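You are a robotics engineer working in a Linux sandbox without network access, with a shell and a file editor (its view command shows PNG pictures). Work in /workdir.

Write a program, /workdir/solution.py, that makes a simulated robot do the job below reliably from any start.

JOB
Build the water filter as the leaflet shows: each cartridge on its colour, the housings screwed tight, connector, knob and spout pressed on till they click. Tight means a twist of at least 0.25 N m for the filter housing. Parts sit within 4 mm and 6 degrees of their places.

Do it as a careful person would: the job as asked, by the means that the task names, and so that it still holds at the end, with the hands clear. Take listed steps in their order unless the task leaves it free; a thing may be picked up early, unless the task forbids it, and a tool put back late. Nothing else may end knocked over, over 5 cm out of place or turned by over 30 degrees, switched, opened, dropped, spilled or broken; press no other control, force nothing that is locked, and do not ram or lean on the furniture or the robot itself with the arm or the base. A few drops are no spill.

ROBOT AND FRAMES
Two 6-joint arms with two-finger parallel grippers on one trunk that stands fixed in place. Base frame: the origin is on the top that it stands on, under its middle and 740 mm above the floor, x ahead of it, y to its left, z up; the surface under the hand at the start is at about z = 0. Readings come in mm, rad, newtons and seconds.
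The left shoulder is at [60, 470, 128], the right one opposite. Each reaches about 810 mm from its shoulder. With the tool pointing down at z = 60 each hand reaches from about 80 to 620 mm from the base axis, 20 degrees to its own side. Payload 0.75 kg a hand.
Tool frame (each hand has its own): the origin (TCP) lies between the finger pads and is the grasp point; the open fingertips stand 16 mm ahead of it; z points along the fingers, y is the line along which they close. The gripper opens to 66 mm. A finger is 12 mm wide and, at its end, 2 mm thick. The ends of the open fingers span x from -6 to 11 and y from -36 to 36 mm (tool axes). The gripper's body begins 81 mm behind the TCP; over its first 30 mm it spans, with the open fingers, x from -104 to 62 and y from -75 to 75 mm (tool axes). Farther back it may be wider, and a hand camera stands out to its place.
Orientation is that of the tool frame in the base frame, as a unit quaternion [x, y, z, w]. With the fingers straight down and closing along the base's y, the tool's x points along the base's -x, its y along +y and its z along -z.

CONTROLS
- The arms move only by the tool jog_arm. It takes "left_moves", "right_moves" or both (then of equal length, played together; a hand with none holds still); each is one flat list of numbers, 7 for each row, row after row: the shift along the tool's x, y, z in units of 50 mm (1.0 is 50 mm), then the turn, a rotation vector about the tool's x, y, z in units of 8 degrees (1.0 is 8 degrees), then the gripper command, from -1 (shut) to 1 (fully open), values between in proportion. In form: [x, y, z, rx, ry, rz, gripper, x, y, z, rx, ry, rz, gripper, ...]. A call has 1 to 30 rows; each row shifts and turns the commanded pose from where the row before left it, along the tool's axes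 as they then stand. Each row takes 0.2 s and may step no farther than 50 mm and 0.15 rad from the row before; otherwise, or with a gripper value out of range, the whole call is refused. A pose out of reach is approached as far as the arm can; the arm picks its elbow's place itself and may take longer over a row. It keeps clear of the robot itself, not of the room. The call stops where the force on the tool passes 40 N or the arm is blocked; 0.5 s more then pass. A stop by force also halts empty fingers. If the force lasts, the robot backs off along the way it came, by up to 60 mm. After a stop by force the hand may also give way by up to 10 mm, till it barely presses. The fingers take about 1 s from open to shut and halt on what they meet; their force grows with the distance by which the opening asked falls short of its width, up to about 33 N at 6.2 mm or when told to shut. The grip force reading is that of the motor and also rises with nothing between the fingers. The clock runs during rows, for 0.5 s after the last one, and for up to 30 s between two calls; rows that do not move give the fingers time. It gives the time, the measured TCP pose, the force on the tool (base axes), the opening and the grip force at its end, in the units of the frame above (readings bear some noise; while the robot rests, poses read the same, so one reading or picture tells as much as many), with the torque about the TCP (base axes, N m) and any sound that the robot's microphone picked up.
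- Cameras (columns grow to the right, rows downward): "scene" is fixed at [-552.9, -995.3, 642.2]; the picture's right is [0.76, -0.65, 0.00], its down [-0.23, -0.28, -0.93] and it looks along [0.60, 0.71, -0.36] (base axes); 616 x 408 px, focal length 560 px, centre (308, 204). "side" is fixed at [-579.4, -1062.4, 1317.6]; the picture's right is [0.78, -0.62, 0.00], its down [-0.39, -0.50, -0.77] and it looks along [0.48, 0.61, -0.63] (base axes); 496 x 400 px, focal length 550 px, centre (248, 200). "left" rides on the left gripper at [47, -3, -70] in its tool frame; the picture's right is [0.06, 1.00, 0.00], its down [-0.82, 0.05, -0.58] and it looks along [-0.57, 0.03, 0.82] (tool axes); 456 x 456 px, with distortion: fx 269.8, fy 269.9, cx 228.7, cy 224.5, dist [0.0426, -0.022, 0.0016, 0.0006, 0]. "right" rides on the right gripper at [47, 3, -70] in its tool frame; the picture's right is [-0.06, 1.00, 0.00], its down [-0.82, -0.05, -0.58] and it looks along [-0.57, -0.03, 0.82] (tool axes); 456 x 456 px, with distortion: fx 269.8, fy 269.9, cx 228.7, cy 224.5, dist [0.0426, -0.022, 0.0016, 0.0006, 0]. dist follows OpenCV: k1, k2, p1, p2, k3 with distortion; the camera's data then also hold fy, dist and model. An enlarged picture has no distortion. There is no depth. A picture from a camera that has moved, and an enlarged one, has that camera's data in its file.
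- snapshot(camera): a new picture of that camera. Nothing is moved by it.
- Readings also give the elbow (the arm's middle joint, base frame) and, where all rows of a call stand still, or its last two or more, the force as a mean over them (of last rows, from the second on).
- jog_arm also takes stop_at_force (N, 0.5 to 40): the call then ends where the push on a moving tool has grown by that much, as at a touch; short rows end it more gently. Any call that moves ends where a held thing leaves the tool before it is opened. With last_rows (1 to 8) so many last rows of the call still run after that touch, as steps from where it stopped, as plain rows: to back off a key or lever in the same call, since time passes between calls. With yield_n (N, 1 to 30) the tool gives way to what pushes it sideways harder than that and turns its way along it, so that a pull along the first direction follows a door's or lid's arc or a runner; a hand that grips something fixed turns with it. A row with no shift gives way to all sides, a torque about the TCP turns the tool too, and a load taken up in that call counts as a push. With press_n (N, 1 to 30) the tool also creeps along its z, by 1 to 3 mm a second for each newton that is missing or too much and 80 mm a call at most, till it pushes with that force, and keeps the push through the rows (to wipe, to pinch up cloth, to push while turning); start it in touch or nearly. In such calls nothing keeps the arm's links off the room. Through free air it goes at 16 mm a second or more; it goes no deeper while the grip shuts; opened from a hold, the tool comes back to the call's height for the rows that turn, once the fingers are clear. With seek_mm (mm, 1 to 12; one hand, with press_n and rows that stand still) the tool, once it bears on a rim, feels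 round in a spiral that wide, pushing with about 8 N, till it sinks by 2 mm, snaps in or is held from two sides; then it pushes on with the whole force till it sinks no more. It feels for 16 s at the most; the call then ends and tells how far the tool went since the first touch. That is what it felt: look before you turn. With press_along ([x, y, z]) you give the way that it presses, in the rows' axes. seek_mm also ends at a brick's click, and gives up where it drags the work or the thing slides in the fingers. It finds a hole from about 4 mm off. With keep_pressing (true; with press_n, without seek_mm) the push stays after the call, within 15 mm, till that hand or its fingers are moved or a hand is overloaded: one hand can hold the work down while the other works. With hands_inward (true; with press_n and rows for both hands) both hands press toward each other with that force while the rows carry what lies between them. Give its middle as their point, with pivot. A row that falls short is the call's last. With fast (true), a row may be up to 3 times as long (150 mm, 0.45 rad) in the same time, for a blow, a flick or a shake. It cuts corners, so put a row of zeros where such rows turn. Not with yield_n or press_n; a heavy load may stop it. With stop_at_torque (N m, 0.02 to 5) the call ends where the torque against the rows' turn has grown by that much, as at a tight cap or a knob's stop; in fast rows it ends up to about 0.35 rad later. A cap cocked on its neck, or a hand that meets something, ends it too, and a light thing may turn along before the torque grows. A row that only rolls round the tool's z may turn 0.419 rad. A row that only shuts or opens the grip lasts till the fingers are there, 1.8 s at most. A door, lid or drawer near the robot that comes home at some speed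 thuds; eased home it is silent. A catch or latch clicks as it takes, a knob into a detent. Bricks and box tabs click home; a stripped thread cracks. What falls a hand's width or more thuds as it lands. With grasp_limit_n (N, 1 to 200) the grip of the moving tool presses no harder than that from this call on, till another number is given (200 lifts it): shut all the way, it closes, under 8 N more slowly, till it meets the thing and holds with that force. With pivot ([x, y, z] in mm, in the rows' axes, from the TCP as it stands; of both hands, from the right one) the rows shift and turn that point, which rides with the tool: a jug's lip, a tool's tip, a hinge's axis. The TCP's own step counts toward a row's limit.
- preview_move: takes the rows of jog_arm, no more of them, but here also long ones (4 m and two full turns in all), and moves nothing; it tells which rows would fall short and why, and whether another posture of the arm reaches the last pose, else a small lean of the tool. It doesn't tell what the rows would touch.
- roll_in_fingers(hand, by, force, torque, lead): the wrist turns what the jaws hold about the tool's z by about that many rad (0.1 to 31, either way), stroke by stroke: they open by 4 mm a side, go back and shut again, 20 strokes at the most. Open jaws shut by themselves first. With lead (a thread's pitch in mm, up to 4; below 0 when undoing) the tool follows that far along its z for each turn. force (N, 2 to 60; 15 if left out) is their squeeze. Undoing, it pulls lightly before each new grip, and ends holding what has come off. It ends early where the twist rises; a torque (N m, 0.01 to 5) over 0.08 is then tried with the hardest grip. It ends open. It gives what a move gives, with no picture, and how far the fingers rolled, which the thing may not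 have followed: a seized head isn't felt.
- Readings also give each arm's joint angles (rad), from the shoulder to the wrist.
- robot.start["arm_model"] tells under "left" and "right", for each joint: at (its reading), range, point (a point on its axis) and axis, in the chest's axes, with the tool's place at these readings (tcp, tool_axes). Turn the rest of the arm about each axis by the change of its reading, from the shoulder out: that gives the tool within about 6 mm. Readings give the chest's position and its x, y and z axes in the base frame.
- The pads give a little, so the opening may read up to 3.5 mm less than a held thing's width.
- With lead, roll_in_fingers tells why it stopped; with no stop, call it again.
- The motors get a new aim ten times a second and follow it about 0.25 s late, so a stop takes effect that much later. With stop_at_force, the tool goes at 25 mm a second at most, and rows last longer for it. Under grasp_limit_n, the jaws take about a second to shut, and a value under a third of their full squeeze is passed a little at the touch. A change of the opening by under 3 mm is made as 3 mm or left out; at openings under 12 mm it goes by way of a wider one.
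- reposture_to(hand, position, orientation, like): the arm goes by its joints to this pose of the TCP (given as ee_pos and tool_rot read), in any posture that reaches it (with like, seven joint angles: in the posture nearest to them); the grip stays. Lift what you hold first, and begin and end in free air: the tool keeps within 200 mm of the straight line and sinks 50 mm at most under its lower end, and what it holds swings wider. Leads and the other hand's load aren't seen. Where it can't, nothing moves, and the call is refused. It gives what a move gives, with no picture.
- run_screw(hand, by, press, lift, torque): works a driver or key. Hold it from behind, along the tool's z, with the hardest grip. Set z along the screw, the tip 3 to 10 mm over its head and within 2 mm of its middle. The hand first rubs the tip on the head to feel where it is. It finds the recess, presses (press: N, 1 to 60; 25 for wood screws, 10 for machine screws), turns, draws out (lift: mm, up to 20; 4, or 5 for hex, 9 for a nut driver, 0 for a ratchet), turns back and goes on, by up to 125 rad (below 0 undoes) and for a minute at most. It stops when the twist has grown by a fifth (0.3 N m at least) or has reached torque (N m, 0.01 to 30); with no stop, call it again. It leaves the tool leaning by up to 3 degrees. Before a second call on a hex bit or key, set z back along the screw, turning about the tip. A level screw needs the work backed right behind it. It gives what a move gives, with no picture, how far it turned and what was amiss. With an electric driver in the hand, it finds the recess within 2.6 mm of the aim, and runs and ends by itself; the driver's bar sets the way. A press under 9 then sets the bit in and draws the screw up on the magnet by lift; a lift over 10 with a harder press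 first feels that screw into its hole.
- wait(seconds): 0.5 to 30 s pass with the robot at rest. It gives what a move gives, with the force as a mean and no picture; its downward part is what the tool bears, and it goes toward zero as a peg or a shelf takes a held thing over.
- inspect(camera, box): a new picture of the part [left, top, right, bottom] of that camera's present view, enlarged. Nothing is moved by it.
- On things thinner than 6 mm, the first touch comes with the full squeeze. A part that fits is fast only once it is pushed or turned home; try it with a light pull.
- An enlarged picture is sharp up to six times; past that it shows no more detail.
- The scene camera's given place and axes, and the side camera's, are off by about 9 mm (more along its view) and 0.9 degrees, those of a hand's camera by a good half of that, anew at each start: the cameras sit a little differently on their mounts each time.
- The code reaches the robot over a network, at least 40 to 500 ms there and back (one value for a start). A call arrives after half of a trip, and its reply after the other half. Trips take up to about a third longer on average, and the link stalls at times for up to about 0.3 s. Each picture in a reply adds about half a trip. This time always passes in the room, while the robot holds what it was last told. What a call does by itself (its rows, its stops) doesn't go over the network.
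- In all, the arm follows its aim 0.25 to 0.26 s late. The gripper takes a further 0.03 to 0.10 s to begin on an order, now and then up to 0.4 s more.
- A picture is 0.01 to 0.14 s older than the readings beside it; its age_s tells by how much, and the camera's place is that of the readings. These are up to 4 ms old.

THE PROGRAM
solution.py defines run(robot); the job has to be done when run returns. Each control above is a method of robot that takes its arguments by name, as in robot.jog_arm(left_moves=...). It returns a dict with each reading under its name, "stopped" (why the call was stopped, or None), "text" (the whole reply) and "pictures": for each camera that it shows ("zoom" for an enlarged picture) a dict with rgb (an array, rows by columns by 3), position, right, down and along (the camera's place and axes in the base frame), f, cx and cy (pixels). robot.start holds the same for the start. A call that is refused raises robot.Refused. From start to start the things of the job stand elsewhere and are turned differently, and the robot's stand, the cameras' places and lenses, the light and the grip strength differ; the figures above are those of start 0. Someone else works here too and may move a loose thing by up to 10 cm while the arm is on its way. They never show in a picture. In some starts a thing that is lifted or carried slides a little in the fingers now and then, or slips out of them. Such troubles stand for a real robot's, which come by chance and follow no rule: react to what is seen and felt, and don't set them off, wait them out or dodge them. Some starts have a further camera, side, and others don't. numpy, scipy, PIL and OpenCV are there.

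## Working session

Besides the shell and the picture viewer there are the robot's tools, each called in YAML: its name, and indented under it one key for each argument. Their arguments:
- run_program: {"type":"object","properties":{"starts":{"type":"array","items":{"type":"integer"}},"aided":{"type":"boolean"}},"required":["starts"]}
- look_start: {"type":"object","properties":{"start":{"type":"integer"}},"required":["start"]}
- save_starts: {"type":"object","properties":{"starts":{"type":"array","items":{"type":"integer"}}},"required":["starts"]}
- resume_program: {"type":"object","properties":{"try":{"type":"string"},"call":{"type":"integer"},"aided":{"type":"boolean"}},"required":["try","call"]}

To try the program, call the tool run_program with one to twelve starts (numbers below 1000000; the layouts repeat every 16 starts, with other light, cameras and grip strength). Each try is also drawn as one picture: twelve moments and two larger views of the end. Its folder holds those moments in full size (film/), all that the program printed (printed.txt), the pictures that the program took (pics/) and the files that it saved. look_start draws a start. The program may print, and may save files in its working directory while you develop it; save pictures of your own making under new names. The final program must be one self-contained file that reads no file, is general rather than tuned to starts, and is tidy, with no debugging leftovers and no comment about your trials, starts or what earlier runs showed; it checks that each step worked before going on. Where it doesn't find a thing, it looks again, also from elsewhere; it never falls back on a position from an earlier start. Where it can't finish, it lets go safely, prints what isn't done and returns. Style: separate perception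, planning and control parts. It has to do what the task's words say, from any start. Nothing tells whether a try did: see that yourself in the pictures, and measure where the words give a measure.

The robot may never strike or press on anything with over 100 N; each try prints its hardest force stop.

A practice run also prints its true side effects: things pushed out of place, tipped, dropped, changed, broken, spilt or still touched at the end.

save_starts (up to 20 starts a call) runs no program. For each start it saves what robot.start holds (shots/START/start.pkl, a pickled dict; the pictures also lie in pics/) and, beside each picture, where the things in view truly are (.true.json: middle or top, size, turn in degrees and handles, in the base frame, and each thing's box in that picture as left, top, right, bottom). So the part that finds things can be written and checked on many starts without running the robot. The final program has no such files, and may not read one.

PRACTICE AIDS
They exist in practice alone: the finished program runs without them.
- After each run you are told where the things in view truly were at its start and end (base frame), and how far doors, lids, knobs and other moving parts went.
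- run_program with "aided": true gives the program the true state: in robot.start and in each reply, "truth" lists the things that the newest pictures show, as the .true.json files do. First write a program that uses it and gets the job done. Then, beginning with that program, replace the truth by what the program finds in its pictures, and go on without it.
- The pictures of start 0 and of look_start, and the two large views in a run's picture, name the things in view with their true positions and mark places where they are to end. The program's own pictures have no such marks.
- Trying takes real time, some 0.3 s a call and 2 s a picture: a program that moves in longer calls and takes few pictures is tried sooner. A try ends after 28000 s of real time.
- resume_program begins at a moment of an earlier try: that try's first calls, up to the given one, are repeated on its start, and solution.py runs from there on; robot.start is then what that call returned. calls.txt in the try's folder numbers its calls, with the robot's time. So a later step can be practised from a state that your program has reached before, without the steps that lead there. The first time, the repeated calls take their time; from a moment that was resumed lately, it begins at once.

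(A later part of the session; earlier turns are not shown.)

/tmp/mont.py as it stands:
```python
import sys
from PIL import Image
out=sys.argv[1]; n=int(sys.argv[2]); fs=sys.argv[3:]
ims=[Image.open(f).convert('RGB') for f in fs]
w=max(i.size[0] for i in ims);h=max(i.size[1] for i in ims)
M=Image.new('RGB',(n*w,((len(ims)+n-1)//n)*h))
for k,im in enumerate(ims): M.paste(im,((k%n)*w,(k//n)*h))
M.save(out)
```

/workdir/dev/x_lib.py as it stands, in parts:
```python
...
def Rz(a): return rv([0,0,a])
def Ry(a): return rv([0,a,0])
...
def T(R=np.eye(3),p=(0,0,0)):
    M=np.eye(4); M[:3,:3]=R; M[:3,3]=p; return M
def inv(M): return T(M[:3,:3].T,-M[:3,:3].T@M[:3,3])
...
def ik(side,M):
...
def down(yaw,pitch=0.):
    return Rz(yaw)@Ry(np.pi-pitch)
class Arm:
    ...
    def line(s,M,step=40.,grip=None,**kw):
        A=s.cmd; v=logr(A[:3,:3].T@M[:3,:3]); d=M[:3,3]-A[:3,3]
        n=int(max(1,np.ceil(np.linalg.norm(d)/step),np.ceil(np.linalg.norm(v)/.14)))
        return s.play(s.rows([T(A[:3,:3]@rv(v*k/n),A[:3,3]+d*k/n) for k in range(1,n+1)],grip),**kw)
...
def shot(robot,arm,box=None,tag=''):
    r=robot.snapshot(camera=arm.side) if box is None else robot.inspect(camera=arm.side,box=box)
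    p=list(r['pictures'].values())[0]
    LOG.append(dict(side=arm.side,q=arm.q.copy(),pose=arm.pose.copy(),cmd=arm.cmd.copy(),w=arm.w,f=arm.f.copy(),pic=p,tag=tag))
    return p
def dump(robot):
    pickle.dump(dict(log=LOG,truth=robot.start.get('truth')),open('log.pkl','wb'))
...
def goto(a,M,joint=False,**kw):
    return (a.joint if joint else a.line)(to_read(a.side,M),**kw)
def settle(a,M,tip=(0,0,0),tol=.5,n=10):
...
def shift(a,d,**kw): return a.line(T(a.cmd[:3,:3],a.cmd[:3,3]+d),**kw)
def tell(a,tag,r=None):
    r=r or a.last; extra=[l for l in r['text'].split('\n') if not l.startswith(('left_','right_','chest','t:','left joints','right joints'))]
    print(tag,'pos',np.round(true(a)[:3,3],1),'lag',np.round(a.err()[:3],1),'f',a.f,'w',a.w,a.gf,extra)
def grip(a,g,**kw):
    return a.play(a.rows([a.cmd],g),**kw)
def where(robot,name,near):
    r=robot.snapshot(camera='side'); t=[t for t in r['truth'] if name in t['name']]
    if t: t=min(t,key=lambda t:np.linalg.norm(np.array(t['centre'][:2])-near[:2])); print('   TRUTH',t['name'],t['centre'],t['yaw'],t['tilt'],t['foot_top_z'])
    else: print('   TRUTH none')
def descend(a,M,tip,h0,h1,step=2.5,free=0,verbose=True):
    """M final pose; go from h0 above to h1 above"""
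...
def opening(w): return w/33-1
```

run_program:
  starts: [3]
  aided: true

```text
start 3: the program ran to its end; ended at 228 s after 225 calls; force stops 0; side effects: none; picture: runs/011_start3/film.png
truly, at the start (base frame, mm): filter base middle [295.0, 50.0, 29.0], turned -90.0 degrees; sealing ring middle [184.0, 354.0, 17.0], turned -93.0 degrees; sediment cartridge middle [458.0, 473.0, 48.0], turned 139.0 degrees; sealing ring middle [274.0, 350.0, 17.0], turned -93.0 degrees; carbon cartridge middle [131.0, 250.0, 48.0], turned 101.0 degrees; sealing ring middle [364.0, 345.0, 17.0], turned -93.0 degrees; mineral cartridge middle [446.0, 275.0, 48.0], turned 49.0 degrees; filter housing middle [233.0, -371.0, 28.0], turned -117.0 degrees; filter housing middle [446.0, -166.0, 28.0], turned 78.0 degrees; filter housing middle [430.0, 106.0, 28.0], turned 121.0 degrees; hose connector middle [209.0, -84.0, 10.0], turned 137.0 degrees; flow knob middle [457.0, -64.0, 11.0], turned -126.0 degrees; filter spout middle [504.0, -369.0, 85.0], turned -41.0 degrees; ribbed board middle [274.0, 350.0, 7.0], turned -93.0 degrees; filter leaflet middle [609.0, 50.0, 133.0], turned -90.0 degrees; spout holder middle [483.0, -333.0, 13.0], turned -101.0 degrees
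truly, at the end (base frame, mm): filter base middle [299.0, 53.0, 29.0], turned -91.0 degrees; sealing ring middle [183.0, 357.0, 17.0], turned -93.0 degrees; sediment cartridge middle [299.0, 158.0, 82.0], turned 113.0 degrees; sealing ring middle [268.0, 354.0, 17.0], turned -97.0 degrees; carbon cartridge middle [299.0, 73.0, 82.0], turned 26.0 degrees; sealing ring middle [358.0, 348.0, 17.0], turned -99.0 degrees; mineral cartridge middle [298.0, -12.0, 82.0], turned 19.0 degrees; filter housing middle [233.0, -371.0, 28.0], turned -117.0 degrees; filter housing middle [446.0, -166.0, 28.0], turned 78.0 degrees; filter housing middle [430.0, 106.0, 28.0], turned 121.0 degrees; hose connector middle [209.0, -84.0, 10.0], turned 137.0 degrees; flow knob middle [457.0, -64.0, 11.0], turned -126.0 degrees; filter spout middle [504.0, -369.0, 85.0], turned -41.0 degrees; red cross handle middle [265.0, -505.0, 14.0], turned -70.0 degrees; valve shroud middle [370.0, -500.0, 14.0], turned -90.0 degrees; spout holder middle [483.0, -333.0, 13.0], turned -101.0 degrees
.8 1.7 h10.4 fz2 fxy3) (1.6 1.5 h8.0 fz3 fxy3) (1.2 2.0 h5.9 fz3 fxy2)
low pos [293.8 -16.9  51.9] lag [ 1.5 -2.8  4.8] f [ 0.6 -2.2  3.4] w 47.7 0.1 []
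   TRUTH sealing ring [358.0, 348.0, 17.0] -99.0 0 [14.0, 19.0]
descend (0.5 -0.7 h-1.0 fz3 fxy2)
shut pos [457.  473.6  84.7] lag [-1.  -1.7 -0.3] f [-3.2 -0.1  0.9] w 33.9 33.0 []
descend (1.7 -2.0 h34.3 fz-5 fxy0) (-2.3 1.8 h34.1 fz2 fxy8) (-1.3 0.3 h27.6 fz1 fxy9) (-1.1 0.3 h27.5 fz1 fxy8) (0.0 -0.1 h27.6 fz1 fxy9) (-0.3 -0.6 h25.3 fz1 fxy8) (-0.5 0.2 h24.3 fz2 fxy7) (0.7 -0.3 h21.4 fz2 fxy7) (0.8 0.3 h20.5 fz2 fxy6) (1.1 0.7 h19.2 fz1 fxy5) (1.5 2.2 h17.3 fz3 fxy6) (1.8 2.5 h15.3 fz2 fxy5) (1.7 2.2 h14.4 fz2 fxy2) (1.6 2.6 h12.9 fz2 fxy2) (1.4 2.6 h11.5 fz2 fxy2) (1.5 2.4 h8.9 fz3 fxy3) (1.4 2.6 h6.7 fz3 fxy1) (1.2 2.7 h4.4 fz3 fxy2) (1.3 2.6 h1.7 fz3 fxy1) (1.5 2.5 h-1.1 fz3 fxy1) (1.4 2.9 h-3.2 fz4 fxy3)
   TRUTH sediment cartridge [296.0, 155.0, 82.0] 110.0 0 [34.0, 129.0]
descend (-1.2 0.1 h0.1 fz2 fxy0)
shut pos [132.9 250.6  87. ] lag [ 1.9 -2.8  1.9] f [-0.5 -2.4  6.2] w 34.2 32.8 []
descend (0.9 0.8 h39.6 fz-3 fxy8) (-0.6 3.0 h39.5 fz2 fxy1) (-0.3 -0.5 h31.6 fz3 fxy5) (-0.7 -0.8 h29.3 fz2 fxy5) (-1.1 0.3 h29.0 fz2 fxy3) (-0.4 -0.9 h25.4 fz3 fxy5) (-0.3 -0.9 h25.2 fz0 fxy1) (-0.3 -0.9 h25.1 fz1 fxy1) (0.1 -0.8 h25.0 fz1 fxy1) (-0.3 0.3 h24.6 fz1 fxy1) (-0.5 1.5 h22.6 fz3 fxy2) (-0.5 2.4 h21.5 fz3 fxy3) (-0.2 3.8 h20.3 fz4 fxy3) (0.5 4.2 h16.8 fz3 fxy4) (0.6 3.7 h13.4 fz4 fxy4) (0.5 3.9 h10.5 fz2 fxy2) (0.7 3.7 h8.2 fz2 fxy4) (0.9 3.5 h6.7 fz3 fxy3) (0.8 3.6 h4.0 fz2 fxy3) (0.6 3.7 h1.7 fz2 fxy2) (0.9 3.6 h-0.9 fz5 fxy3) (0.0 4.7 h-1.0 fz11 fxy5) (-0.4 4.9 h-1.0 fz13 fxy6) (-0.7 5.4 h-0.9 fz16 fxy4)
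   TRUTH carbon cartridge [295.0, 71.0, 82.0] 74.0 0 [34.0, 129.0]
descend (-1.0 0.7 h0.8 fz3 fxy2)
shut pos [446.6 274.2  87.7] lag [ 1.7 -2.7  2.7] f [0.2 0.1 2.7] w 34.2 33.1 []
descend (-0.1 1.5 h39.5 fz-4 fxy12) (0.0 1.4 h33.4 fz2 fxy9) (0.7 -0.6 h24.4 fz6 fxy15) (0.5 -0.2 h24.4 fz7 fxy14) (0.5 0.1 h24.4 fz7 fxy13) (0.4 0.1 h24.4 fz8 fxy12) (0.1 0.6 h24.3 fz10 fxy11) (-3.4 1.0 h21.1 fz5 fxy11) (-3.6 0.9 h18.5 fz3 fxy8) (-3.2 0.4 h13.3 fz2 fxy11) (-3.2 0.4 h11.2 fz3 fxy11) (-3.3 0.4 h8.8 fz3 fxy10) (-3.3 0.7 h6.9 fz2 fxy9) (-3.1 0.4 h3.2 fz2 fxy12) (-3.1 0.6 h0.5 fz3 fxy13) (-3.0 0.6 h0.4 fz8 fxy13) (-3.1 0.7 h0.5 fz9 fxy13) (-3.1 1.1 h0.5 fz11 fxy10) (-3.6 1.8 h0.4 fz12 fxy9) (-3.8 2.8 h0.3 fz12 fxy8) (-4.1 3.2 h0.3 fz15 fxy8)
   TRUTH mineral cartridge [298.0, -12.0, 82.0] 19.0 0 [34.0, 129.0]
```

```bash
cd $(/tmp/lastrun); python3 /tmp/mont.py /tmp/m.png 5 $(ls pics/*.png | grep -v -e 000_ -e side); python3 -c "
from PIL import Image
i=Image.open('/tmp/m.png'); i.resize((i.width*2//3,i.height*2//3),Image.LANCZOS).save('/tmp/m.png')"; head -c 2500 printed.txt
```

```text
descend (-0.8 0.3 h-0.1 fz4 fxy1)
shut pos [184.4 354.   27.3] lag [ 1.4 -2.9  3.1] f [-0.5 -0.3  5.7] w 55.2 0.5 []
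up pos [179.4 352.6 111.1] lag [-0.3 -0.4 -3.1] f [-0.2 -0.4 -4.2] w 54.9 0.1 []
descend (-1.3 1.9 h41.7 fz2 fxy2) (-0.2 0.3 h35.7 fz3 fxy2) (-0.3 0.6 h30.8 fz3 fxy2) (0.0 -0.4 h25.9 fz4 fxy2) (-0.2 -0.1 h23.7 fz2 fxy1) (-0.4 0.1 h20.6 fz3 fxy1) (-0.4 -0.0 h18.5 fz3 fxy1) (-0.6 0.1 h15.8 fz3 fxy1) (-0.8 0.2 h13.6 fz3 fxy2) (-0.5 -0.5 h10.7 fz4 fxy2) (-0.9 -0.2 h8.9 fz2 fxy1) (-1.1 0.1 h6.0 fz3 fxy2)
low pos [296.  154.8  52. ] lag [ 2.1 -2.5  5. ] f [ 0.8 -2.3  2.9] w 54.9 0.2 []
   TRUTH sealing ring [274.0, 352.0, 17.0] -94.0 0 [14.0, 19.0]
descend (-0.2 -0.7 h-1.0 fz3 fxy0)
shut pos [274.1 350.9  26.4] lag [ 1.1 -2.7  2.3] f [ 1.3 -2.1  2.6] w 52.2 1.4 []
up pos [268.4 349.9 107.7] lag [-2.5  0.6 -6.3] f [-0.2 -1.1 -3.9] w 52.2 0.6 []
descend (0.2 1.4 h41.0 fz3 fxy2) (0.2 1.3 h36.1 fz3 fxy2) (0.0 0.8 h31.2 fz3 fxy1) (0.3 0.2 h26.4 fz3 fxy2) (-0.1 -0.3 h24.0 fz4 fxy2) (-1.0 0.1 h21.1 fz3 fxy2) (-0.5 -0.4 h19.9 fz6 fxy2) (0.1 -0.8 h14.9 fz2 fxy2) (-0.4 0.3 h13.1 fz2 fxy1) (-0.4 0.3 h11.4 fz3 fxy1) (-0.7 0.8 h8.5 fz3 fxy2) (-0.5 0.5 h6.8 fz3 fxy1) (-0.4 0.3 h4.0 fz3 fxy2)
low pos [295.4  69.6  50. ] lag [ 0.3 -2.8  5.4] f [ 0.4 -1.5  2.8] w 51.9 0.0 []
   TRUTH sealing ring [268.0, 354.0, 17.0] -97.0 0 [14.0, 19.0]
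descend (-1.3 -1.0 h0.6 fz3 fxy2)
shut pos [365.6 346.2  27.9] lag [ 2.  -3.8  3.8] f [2.2 0.1 2.2] w 47.7 1.3 []
up pos [360.1 344.9 106.9] lag [-2.2 -1.5 -7.1] f [ 0.   0.3 -4. ] w 47.7 0.2 []
descend (0.7 4.6 h39.9 fz2 fxy2) (1.3 1.2 h29.6 fz0 fxy2) (0.5 0.2 h25.8 fz3 fxy5) (-0.5 -0.9 h23.5 fz2 fxy6) (-0.8 -0.7 h22.9 fz2 fxy1) (-1.5 0.0 h21.6 fz2 fxy3) (-1.6 -0.2 h20.3 fz8 fxy4) (-1.6 -0.1 h20.4 fz10 fxy8) (-1.5 -0.2 h20.3 fz10 fxy11) (-1.5 -0.2 h20.3 fz7 fxy4) (-1.5 -0.2 h20.3 fz5 fxy1) (-1.5 -0.2 h20.3 fz4 fxy1) (-0.2 -1.5 h20.4 fz3 fxy5) (-0.0 -1.7 h20.4 fz1 fxy7) (-0.1 -1.4 h20.5 fz2 fxy12) (-0.1 -1.4 h20.5 fz6 fxy6) (-0.1 -1.3 h20.5 fz5 fxy5) (1.6 2.1 h19.5 fz2 fxy0) (2.4 3.1 h18.6 fz3 fxy3) (3.2 1.0 h14.9 fz1 fxy6) (2.0 1.6 h14.8 fz2 fxy5) (1.6 2.1 h14.2 fz3 fxy4) (1.1 2.9 h13.5 fz3 fxy3) (1.8 1.7 h10.4 fz2 fxy3) (1.6 1.5 h8.0 fz3 fxy3) (1.2 2.0 h5.9 fz3 fxy2)
low pos [293.8 -16.9  51.9] lag [ 1.5 -2.8  4.8] f [ 0.6 -2.2  3.4] w 47.7 0.1 []
   TRUTH sealing ring [358.0, 348.0, 17.0] -99.0 0 [14.0, 19.0]
descend (0.5 -0.7 h-1.0 fz3 fxy2)
shut pos [457.  473.6  84.7] lag [-1.  -1.7 -0.3] f [-3.2 -0.1  0.9] w 33.9 33.0 []
de
```

View /tmp/m.png

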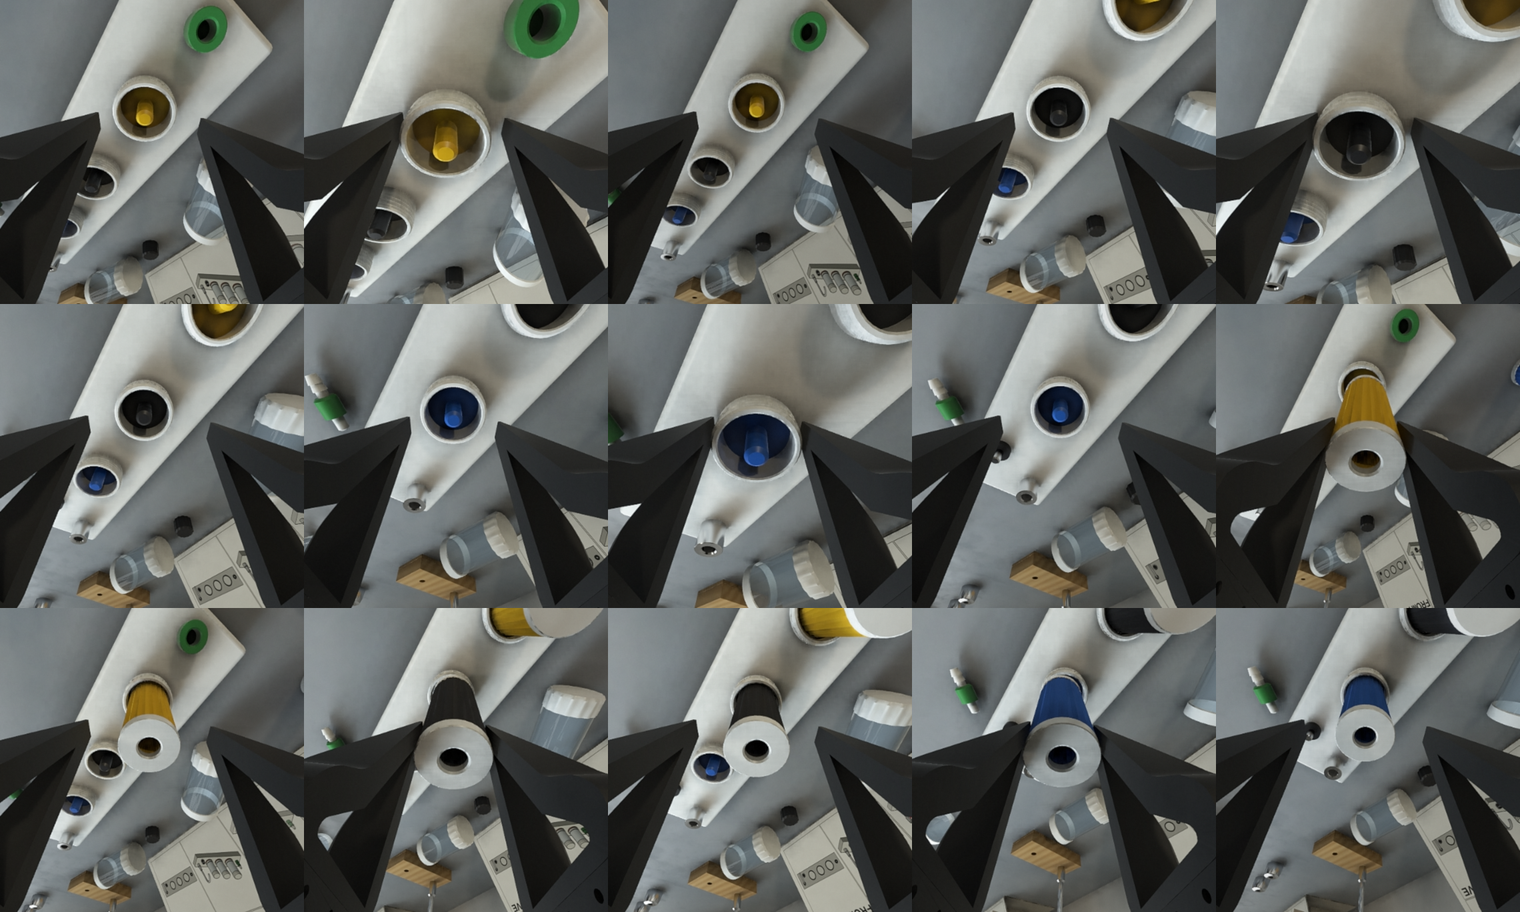

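```bash
cd /workdir/dev && cat > e5.py <<'E'
def run(robot):
    L=Arm(robot,'left'); R=Arm(robot,'right')
    goto(R,T(down(0),[300,-400,250]),True)
    for ring,y,off in (((184,354),155,0),((274,350),70,1.5),((364,345),-15,-2.5)):
        G=T(down(0),[0,27,14.5])
        M=T(Rz(np.radians(-3)),[*ring,14])@G; goto(L,T(p=[0,0,100])@M,True,grip=opening(24))
        descend(L,M,(0,0,11),10,.5,3,3,False)
        grip(L,-1); tell(L,'shut'); shift(L,[0,0,90]); tell(L,'up')
        P=T(Rz(-1.),[295+off,y,50])@G; goto(L,T(p=[0,0,50])@P,True); descend(L,P,(0,-27,12),8,3,1.5,free=2,verbose=False); shot(robot,L); tell(L,'low')
        grip(L,opening(14)); shift(L,[0,0,60]); shot(robot,L); where(robot,'ring',[295,y])
    for c,y in(((458,473),155),((131,250),70)):
        M=T(down(-.5),[*c,88]); goto(L,T(p=[0,0,100])@M,True,grip=1); descend(L,M,(0,0,0),15,1,5,8,False)
        grip(L,-1); tell(L,'shut'); shift(L,[0,0,130])
        P=T(down(-1.,0),[295,y,88+34]); goto(L,T(p=[0,0,35])@P,True); descend(L,P,(0,0,88),28,0,free=24,verbose=False)
        grip(L,1); shift(L,[0,0,40]); where(robot,'cartr',[295,y])
    a=np.radians(121); H=T(Rz(a)@Ry(np.pi/2),[430,106,28])@T(p=[0,0,-51]); G=T(down(0,np.pi/4),[0,0,80]); M=H@G
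    print(ik('left',M))
    goto(L,T(p=[0,0,130])@M,True); goto(L,M@T(p=[0,0,-60])); settle(L,M@T(p=[0,0,-60]),tol=1.5); shot(robot,L); goto(L,M,step=15); settle(L,M,tol=1.5); shot(robot,L)
    grip(L,-1); tell(L,'shut'); shift(L,[0,0,190]); shot(robot,L)
    P=T(Rz(-.75),[295,155,39])@G@T(Rz(np.pi)); P=T(Rz(-1.3),[295,155,39])@G; 
    print(ik('left',P))
    goto(L,T(p=[0,0,110])@P,True); shot(robot,L); tip=inv(G)[:3,3]
    descend(L,P,tip,95,30,8,free=10,verbose=False); shot(robot,L); descend(L,P,tip,18,-5,2.5,free=12); shot(robot,L)
    grip(L,1); L.line(L.cmd@T(p=[0,0,-60])); shot(robot,L);  where(robot,'housing',[295,155]); shift(L,[0,0,60])
    dump(robot)
E
cat x_lib.py e5.py > ../solution.py; cat > /tmp/show <<'E'
#!/bin/bash
cd ${3:-$(/tmp/lastrun)}; python3 /tmp/mont.py /tmp/m.png ${1:-5} $(ls pics/*.png | grep -v -e 000_ -e side -e scene| tail -${2:-20}); python3 -c "
from PIL import Image
i=Image.open('/tmp/m.png'); s=min(1,1500/i.width); i.resize((int(i.width*s),int(i.height*s)),Image.LANCZOS).save('/tmp/m.png')"
E
chmod +x /tmp/show
```

```text
(no output)
```

run_program:
  starts: [3]
  aided: true

```text
start 3: the program ran to its end; ended at 230 s after 218 calls; force stops 0; side effects: none; picture: runs/012_start3/film.png
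truly, at the start (base frame, mm): filter base middle [295.0, 50.0, 29.0], turned -90.0 degrees; sealing ring middle [184.0, 354.0, 17.0], turned -93.0 degrees; sediment cartridge middle [458.0, 473.0, 48.0], turned 139.0 degrees; sealing ring middle [274.0, 350.0, 17.0], turned -93.0 degrees; carbon cartridge middle [131.0, 250.0, 48.0], turned 101.0 degrees; sealing ring middle [364.0, 345.0, 17.0], turned -93.0 degrees; mineral cartridge middle [446.0, 275.0, 48.0], turned 49.0 degrees; filter housing middle [233.0, -371.0, 28.0], turned -117.0 degrees; filter housing middle [446.0, -166.0, 28.0], turned 78.0 degrees; filter housing middle [430.0, 106.0, 28.0], turned 121.0 degrees; hose connector middle [209.0, -84.0, 10.0], turned 137.0 degrees; flow knob middle [457.0, -64.0, 11.0], turned -126.0 degrees; filter spout middle [504.0, -369.0, 85.0], turned -41.0 degrees; ribbed board middle [274.0, 350.0, 7.0], turned -93.0 degrees; filter leaflet middle [609.0, 50.0, 133.0], turned -90.0 degrees; spout holder middle [483.0, -333.0, 13.0], turned -101.0 degrees
truly, at the end (base frame, mm): filter base middle [295.0, 50.0, 29.0], turned -90.0 degrees; sealing ring middle [295.0, 159.0, 48.0], turned -160.0 degrees; sediment cartridge middle [458.0, 473.0, 48.0], turned 137.0 degrees; sealing ring middle [263.0, 308.0, 3.0], turned -6.0 degrees; carbon cartridge middle [296.0, 71.0, 82.0], turned 73.0 degrees; sealing ring middle [297.0, 415.0, 10.0], turned -81.0 degrees; mineral cartridge middle [446.0, 275.0, 48.0], turned 49.0 degrees; filter housing middle [233.0, -371.0, 28.0], turned -117.0 degrees; filter housing middle [446.0, -166.0, 28.0], turned 78.0 degrees; filter housing middle [692.0, 928.0, 29.0], turned -125.0 degrees; hose connector middle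 [209.0, -84.0, 10.0], turned 137.0 degrees; flow knob middle [457.0, -64.0, 11.0], turned -126.0 degrees; filter spout middle [504.0, -369.0, 85.0], turned -41.0 degrees; red cross handle middle [265.0, -505.0, 14.0], turned -70.0 degrees; valve shroud middle [370.0, -500.0, 14.0], turned -90.0 degrees; ribbed board middle [285.0, 374.0, 7.0], turned -85.0 degrees
descend (-1.6 -0.4 h-0.4 fz5 fxy5)
shut pos [184.7 382.3  25.9] lag [ 4.1 -6.1  5.3] f [ 4.3 -1.8  2. ] w 5.4 32.8 []
up pos [177.2 381.7 110.2] lag [-0.7 -2.2 -0.4] f [-0.4 -0.6 -4.1] w 5.1 32.9 []
descend (-0.1 -0.7 h2.5 fz4 fxy2)
low pos [317.8 170.2  67.1] lag [ 2.  -5.   8.6] f [ 1.4 -0.8  3.9] w 5.1 33.2 []
   TRUTH sealing ring [295.0, 162.0, 49.0] -153.0 25 [29.0, 68.0]
descend (-0.5 0.2 h6.5 fz17 fxy1)
shut pos [274.2 378.1  31.9] lag [ 3.8 -4.   7.4] f [ 0.8 -0.5  2.9] w 0.0 23.4 []
up pos [267.5 375.6 113.1] lag [-1.3 -2.1 -1.4] f [ 0.8 -0.1 -3.3] w 0.0 24.2 []
descend (-0.1 -0.5 h0.7 fz4 fxy3)
low pos [319.2  85.2  65.3] lag [ 2.7 -4.8  8.3] f [ 1.  -2.6  3.6] w 0.0 23.4 []
   TRUTH sealing ring [295.0, 162.0, 49.0] -153.0 25 [29.0, 68.0]
descend (-2.0 -0.1 h1.5 fz17 fxy2)
shut pos [368.  368.9  30.2] lag [ 5.  -8.7 11.7] f [ 0.1 -1.9 17. ] w 0.0 26.0 []
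up pos [360.6 371.  104. ] lag [-1.3 -2.7 -4.5] f [-0.6 -0.2 -3.6] w 0.0 25.8 []
descend (-0.2 0.3 h1.9 fz2 fxy4)
low pos [315.5  -0.8  66.3] lag [ 2.3 -4.1  5.9] f [ 1.7 -3.5  2.5] w 0.0 25.5 []
   TRUTH sealing ring [295.0, 162.0, 49.0] -153.0 25 [29.0, 68.0]
descend (-1.2 1.7 h23.9 fz17 fxy2)
shut pos [459.2 470.6 113.1] lag [ 3.4 -8.7 13. ] f [-1.2 -1.9 15. ] w 0.0 25.4 []
descend (-2.1 0.6 h-1.7 fz3 fxy1)
   TRUTH carbon cartridge [131.0, 250.0, 48.0] 101.0 0 [0.0, 95.0]
descend (-0.2 -0.3 h-0.5 fz3 fxy1)
shut pos [131.5 250.6  86.6] lag [ 2.  -4.9  6.5] f [-0.8 -0.2  6. ] w 34.2 33.2 []
descend (0.3 3.2 h-2.4 fz5 fxy1)
   TRUTH carbon cartridge [296.0, 71.0, 82.0] 73.0 0 [34.0, 129.0]
[-0.658  0.337  2.069 -1.622  0.26  -1.248]
settle 2 [[-5.1, 7.3, -10.4, np.float64(0.8)], [0.4, -1.2, 1.2, np.float64(0.3)]]
settle 4 [[0.1, 1.1, -2.6, np.float64(0.6)], [-0.9, -0.6, 0.9, np.float64(0.4)]]
shut pos [414.5 132.1  25.5] lag [ 7.  -1.4  7. ] f [-1.8  3.   4.5] w 54.3 32.8 []
[-0.737 -0.127  2.312 -1.017  0.46   1.387]
descend (-3.0 0.9 h23.7 fz2 fxy1)
descend (-0.2 -1.3 h24.3 fz-6 fxy0) (-1.5 1.8 h26.2 fz-1 fxy1) (-3.1 2.8 h25.8 fz2 fxy1) (-1.0 0.7 h20.6 fz2 fxy1) (-0.7 1.7 h19.2 fz1 fxy0) (-0.5 1.7 h19.0 fz6 fxy2) (-0.8 2.0 h18.6 fz8 fxy2) (-0.5 1.9 h18.6 fz12 fxy4) (-0.6 1.8 h18.6 fz13 fxy6) (-0.9 2.5 h18.9 fz14 fxy5) (-1.5 3.1 h18.6 fz18 fxy11)
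   TRUTH filter housing [446.0, -166.0, 28.0] 78.0 90 [0.0, 56.0]
```

```bash
/tmp/show; head -c 1200 $(/tmp/lastrun)/printed.txt
```

```text
descend (-1.6 -0.4 h-0.4 fz5 fxy5)
shut pos [184.7 382.3  25.9] lag [ 4.1 -6.1  5.3] f [ 4.3 -1.8  2. ] w 5.4 32.8 []
up pos [177.2 381.7 110.2] lag [-0.7 -2.2 -0.4] f [-0.4 -0.6 -4.1] w 5.1 32.9 []
descend (-0.1 -0.7 h2.5 fz4 fxy2)
low pos [317.8 170.2  67.1] lag [ 2.  -5.   8.6] f [ 1.4 -0.8  3.9] w 5.1 33.2 []
   TRUTH sealing ring [295.0, 162.0, 49.0] -153.0 25 [29.0, 68.0]
descend (-0.5 0.2 h6.5 fz17 fxy1)
shut pos [274.2 378.1  31.9] lag [ 3.8 -4.   7.4] f [ 0.8 -0.5  2.9] w 0.0 23.4 []
up pos [267.5 375.6 113.1] lag [-1.3 -2.1 -1.4] f [ 0.8 -0.1 -3.3] w 0.0 24.2 []
descend (-0.1 -0.5 h0.7 fz4 fxy3)
low pos [319.2  85.2  65.3] lag [ 2.7 -4.8  8.3] f [ 1.  -2.6  3.6] w 0.0 23.4 []
   TRUTH sealing ring [295.0, 162.0, 49.0] -153.0 25 [29.0, 68.0]
descend (-2.0 -0.1 h1.5 fz17 fxy2)
shut pos [368.  368.9  30.2] lag [ 5.  -8.7 11.7] f [ 0.1 -1.9 17. ] w 0.0 26.0 []
up pos [360.6 371.  104. ] lag [-1.3 -2.7 -4.5] f [-0.6 -0.2 -3.6] w 0.0 25.8 []
descend (-0.2 0.3 h1.9 fz2 fxy4)
low pos [315.5  -0.8  66.3] lag [ 2.3 -4.1  5.9] f [ 1.7 -3.5  2.5] w 0.0 25.5 []
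   TRUTH sealing ring [295.0, 162.0, 49.0] -153.0 25 [29.0, 68.0]
descend (-1.2 1.7 h23.9 fz17 fxy2)
shut pos [459.2 470.6 11
```

View /tmp/m.png

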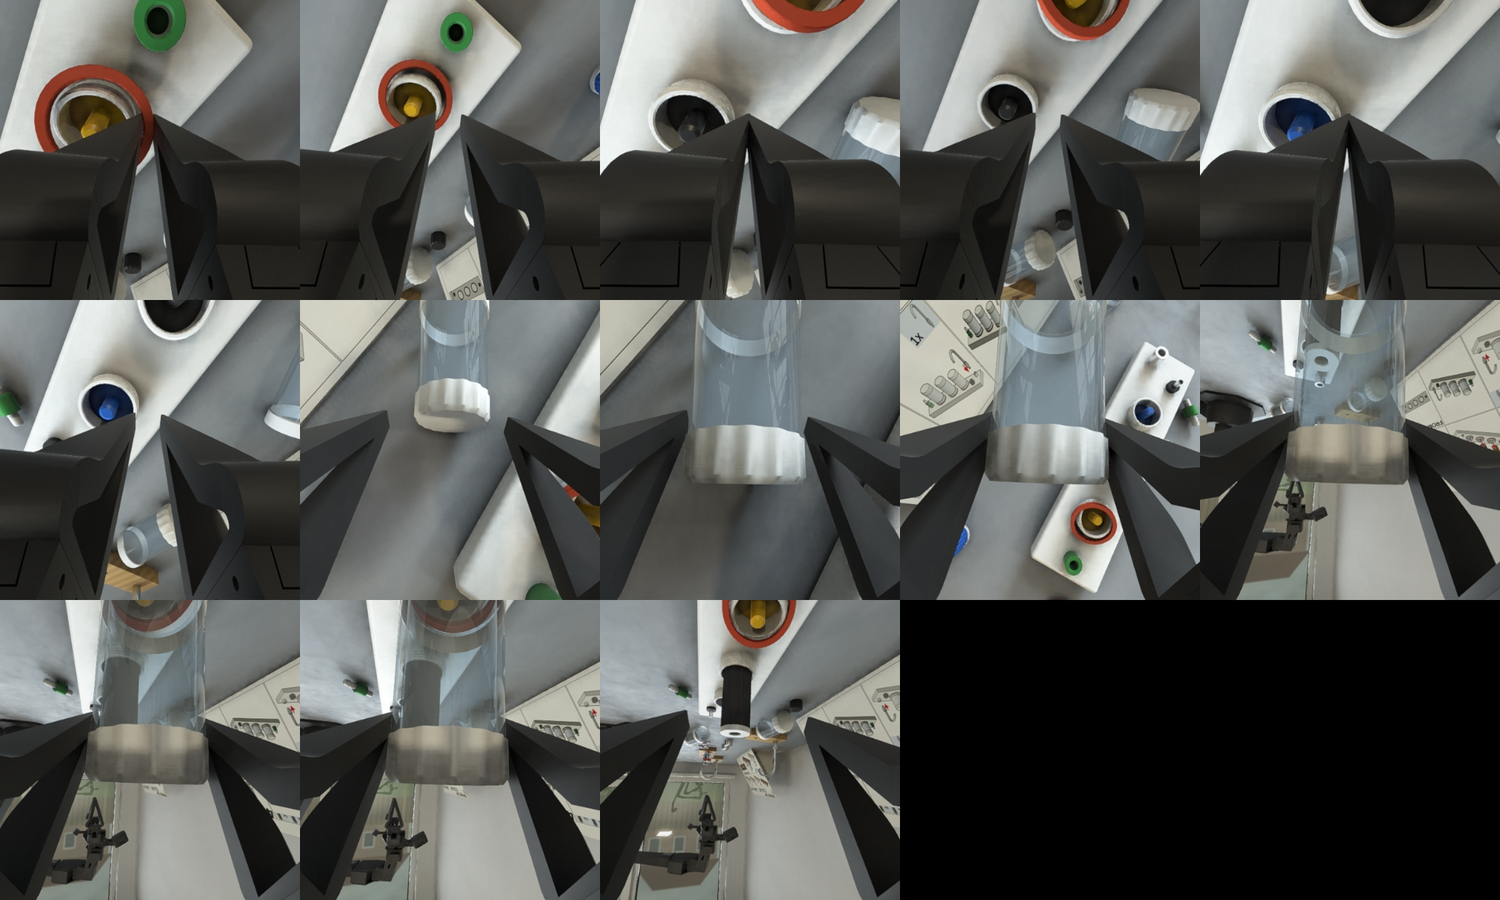

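```bash
cd /workdir; ls; ls dev runs; cat dev/x_lib.py
```

```text
dev
pics
runs
shots
solution.py
start0
dev:
e1.py
e2.py
e3.py
e4.py
e5.py
e6.py
t_err.py
t_err2.py
t_geo0.py
t_geo1.py
t_geo2.py
x_fit.py
x_lib.py

runs:
002_start3
003_start7
004_start3
005_start3
006_start3
007_start19
007_start3
007_start6
008_start3
008_start8
009_start3
010_start8
011_start3
012_start3
import numpy as np, cv2, time, pickle
from scipy.spatial.transform import Rotation as Rot
np.set_printoptions(precision=3, suppress=True, linewidth=200)
def rv(v): return Rot.from_rotvec(v).as_matrix()
def logr(R): return Rot.from_matrix(R).as_rotvec()
def Rz(a): return rv([0,0,a])
def Ry(a): return rv([0,a,0])
def Rx(a): return rv([a,0,0])
def T(R=np.eye(3),p=(0,0,0)):
    M=np.eye(4); M[:3,:3]=R; M[:3,3]=p; return M
def inv(M): return T(M[:3,:3].T,-M[:3,:3].T@M[:3,3])
SH={'left':np.array([60,470,128.]),'right':np.array([60,-470,128.])}
SG={'left':np.array([-1,1,1,-1,1,-1.]),'right':np.ones(6)}
L1=np.hypot(300,59.55); A1=np.arctan2(59.55,300); L2=300.; L3=199.7
def fk(side,q):
    R=Rz(q[0]); e=SH[side]+R@Ry(q[1]+A1)@[0,0,L1]
    R=R@Ry(q[1]+q[2]); w=e+R@[0,0,L2]
    R=R@Rz(q[3])@Ry(q[4])@Rz(q[5])
    return T(R,w+R[:,2]*L3)
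def ik(side,M):
    w=M[:3,3]-M[:3,2]*L3-SH[side]
    q0=np.arctan2(w[1],w[0]); r=np.hypot(w[0],w[1]); d=np.linalg.norm(w)
    c=(d*d-L1*L1-L2*L2)/(2*L1*L2)
    if abs(c)>1: return None
    b=np.arccos(c); a=np.arctan2(r,w[2])-np.arctan2(L2*np.sin(b),L1+L2*c)
    q1=a-A1; q2=b+A1
    W=(Rz(q0)@Ry(q1+q2)).T@M[:3,:3]
    q4=np.arccos(np.clip(W[2,2],-1,1)); q3=np.arctan2(W[1,2],W[0,2]); q5=np.arctan2(W[2,1],-W[2,0])
    return np.array([q0,q1,q2,q3,q4,q5])
def down(yaw,pitch=0.):
    return Rz(yaw)@Ry(np.pi-pitch)
class Arm:
    def __init__(s,robot,side):
        s.r=robot; s.side=side; s.take(robot.start); s.cmd=s.pose.copy(); s.grip=1.
    def take(s,r):
        s.last=r; d=s.side
        s.pose=T(Rot.from_quat(r[d+'_tool_rot']).as_matrix(),r[d+'_ee_pos'])
        s.q=np.delete(np.array(r[d+'_joint angles']),2)*SG[d]
        s.f=np.array(r[d+'_wrist_force']); s.tq=np.array(r[d+'_wrist_torque']); s.w=r[d+'_gripper_width']; s.gf=r[d+'_gripper_force']
    def rows(s,path,grip=None):
        if grip is not None: s.grip=grip
        out=[]
        for M in path:
            D=inv(s.cmd)@M
            out.append(list(D[:3,3]/50)+list(logr(D[:3,:3])/np.radians(8))+[s.grip]); s.cmd=M.copy()
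        return out
    def play(s,rows,**kw):
        for i in range(0,len(rows),30):
            r=s.r.jog_arm(**{s.side+'_moves':[float(x) for row in rows[i:i+30] for x in row]},**kw); s.take(r)
            if r['stopped']: print('STOP',r['stopped']); break
        return r
    def line(s,M,step=40.,grip=None,**kw):
        A=s.cmd; v=logr(A[:3,:3].T@M[:3,:3]); d=M[:3,3]-A[:3,3]
        n=int(max(1,np.ceil(np.linalg.norm(d)/step),np.ceil(np.linalg.norm(v)/.14)))
        return s.play(s.rows([T(A[:3,:3]@rv(v*k/n),A[:3,3]+d*k/n) for k in range(1,n+1)],grip),**kw)
    def joint(s,M,**kw):
        a=ik(s.side,s.cmd); b=ik(s.side,M); n=1
        while True:
            P=[fk(s.side,a+(b-a)*k/n) for k in range(n+1)]
            if all(np.linalg.norm(u[:3,3]-v[:3,3])<45 and np.linalg.norm(logr(u[:3,:3].T@v[:3,:3]))<.14 for u,v in zip(P,P[1:])): break
            n+=1
        return s.play(s.rows(P[1:]),**kw)
    def err(s):
        return np.r_[s.pose[:3,3]-s.cmd[:3,3],np.degrees(logr(s.pose[:3,:3]@s.cmd[:3,:3].T))]
def lookat(side,target,dist,elev,az=None):
    t=np.array(target,float)
    if az is None: az=np.arctan2(*(t-SH[side])[1::-1])
    R=down(az,np.radians(90-elev)-np.radians(22))
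    d=Rz(az)@[np.cos(np.radians(elev)),0,-np.sin(np.radians(elev))]
    return T(R,t-d*dist-R@[47,0,-70])
def cam_of(side,pose):
    s=1 if side=='left' else -1
    along=np.array([-0.575,0.0335*s,0.8175]); right=np.array([0.0585*s,0.9983,0.0]); 
    along/=np.linalg.norm(along); right-=along*(right@along); right/=np.linalg.norm(right)
    return pose@T(np.c_[right,np.cross(along,right),along],[47,-3*s,-70])
def zoom_at(robot,arm,pt,size):
    c=inv(cam_of(arm.side,arm.pose))@np.r_[pt,1]; u=228.7+270*c[0]/c[2]; v=224.5+270*c[1]/c[2]; h=max(38,size/2*270/c[2])
    u=np.clip(u,h,456-h); v=np.clip(v,h,456-h)
    return robot.inspect(camera=arm.side,box=[int(u-h),int(v-h),int(u+h),int(v+h)])
LOG=[]
def shot(robot,arm,box=None,tag=''):
    r=robot.snapshot(camera=arm.side) if box is None else robot.inspect(camera=arm.side,box=box)
    p=list(r['pictures'].values())[0]
    LOG.append(dict(side=arm.side,q=arm.q.copy(),pose=arm.pose.copy(),cmd=arm.cmd.copy(),w=arm.w,f=arm.f.copy(),pic=p,tag=tag))
    return p
def dump(robot):
    pickle.dump(dict(log=LOG,truth=robot.start.get('truth')),open('log.pkl','wb'))
def truth(robot,name):
    return [t for t in robot.start['truth'] if t['name']==name]
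DQ={'left':np.radians([2.4,-.2,.1,-6.7,.6,0]),'right':np.radians([.2,-.1,.2,.3,-1,-3.1])}
def to_read(side,M): return fk(side,ik(side,M)-DQ[side])
def true(a): return fk(a.side,ik(a.side,a.pose)+DQ[a.side])
def goto(a,M,joint=False,**kw):
    return (a.joint if joint else a.line)(to_read(a.side,M),**kw)
def settle(a,M,tip=(0,0,0),tol=.5,n=10):
    tip=np.r_[tip,1]; log=[]
    for k in range(n):
        C=true(a); e=(M@tip-C@tip)[:3]; w=logr(M[:3,:3]@C[:3,:3].T); log.append(np.round(e,1).tolist()+[round(np.degrees(np.linalg.norm(w)),1)])
        if np.hypot(e[0],e[1])<tol and abs(e[2])<1.5 and np.linalg.norm(w)<.015: break
        if np.linalg.norm(w)<.006: w*=0
        p=(a.cmd@tip)[:3]; R=rv(.7*w)@a.cmd[:3,:3]
        a.line(T(R,p+e-R@tip[:3]))
    print('settle',len(log),log if len(log)<3 else [log[0],log[-1]])
def shift(a,d,**kw): return a.line(T(a.cmd[:3,:3],a.cmd[:3,3]+d),**kw)
def tell(a,tag,r=None):
    r=r or a.last; extra=[l for l in r['text'].split('\n') if not l.startswith(('left_','right_','chest','t:','left joints','right joints'))]
    print(tag,'pos',np.round(true(a)[:3,3],1),'lag',np.round(a.err()[:3],1),'f',a.f,'w',a.w,a.gf,extra)
def grip(a,g,**kw):
    return a.play(a.rows([a.cmd],g),**kw)
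def where(robot,name,near):
    r=robot.snapshot(camera='side'); t=[t for t in r['truth'] if name in t['name']]
    if t: t=min(t,key=lambda t:np.linalg.norm(np.array(t['centre'][:2])-near[:2])); print('   TRUTH',t['name'],t['centre'],t['yaw'],t['tilt'],t['foot_top_z'])
    else: print('   TRUTH none')
def descend(a,M,tip,h0,h1,step=2.5,free=0,verbose=True):
    """M final pose; go from h0 above to h1 above"""
    tip=np.r_[tip,1]; goto(a,T(p=[0,0,h0+12])@M); base=(a.cmd@tip)[:3].copy(); log=[]
    for k in range(40):
        C=true(a); e=(M@tip-C@tip)[:3]; h=-e[2]; w=logr(M[:3,:3]@C[:3,:3].T); p=(a.cmd@tip)[:3]
        log.append('(%.1f %.1f h%.1f fz%.0f fxy%.0f)'%(e[0],e[1],h,a.f[2],np.hypot(*a.f[:2])))
        if h<h1 or a.f[2]>14 or a.last['stopped']: break
        d=np.r_[.7*e[:2]*(h>free),-step if h<h0+3 else -5]
        if free<h<free+5 and np.hypot(*e[:2])>.9: d[2]=0
        p=p+d; p[:2]=base[:2]+np.clip(p[:2]-base[:2],-6,6)
        R=rv(.5*w*(np.linalg.norm(w)>.008)*(h>free))@a.cmd[:3,:3]
        a.line(T(R,p-R@tip[:3]))
        if 'sound' in a.last['text'] or 'click' in a.last['text']: tell(a,'SOUND')
    print('descend',' '.join(log if verbose else log[-1:]))
def opening(w): return w/33-1
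```

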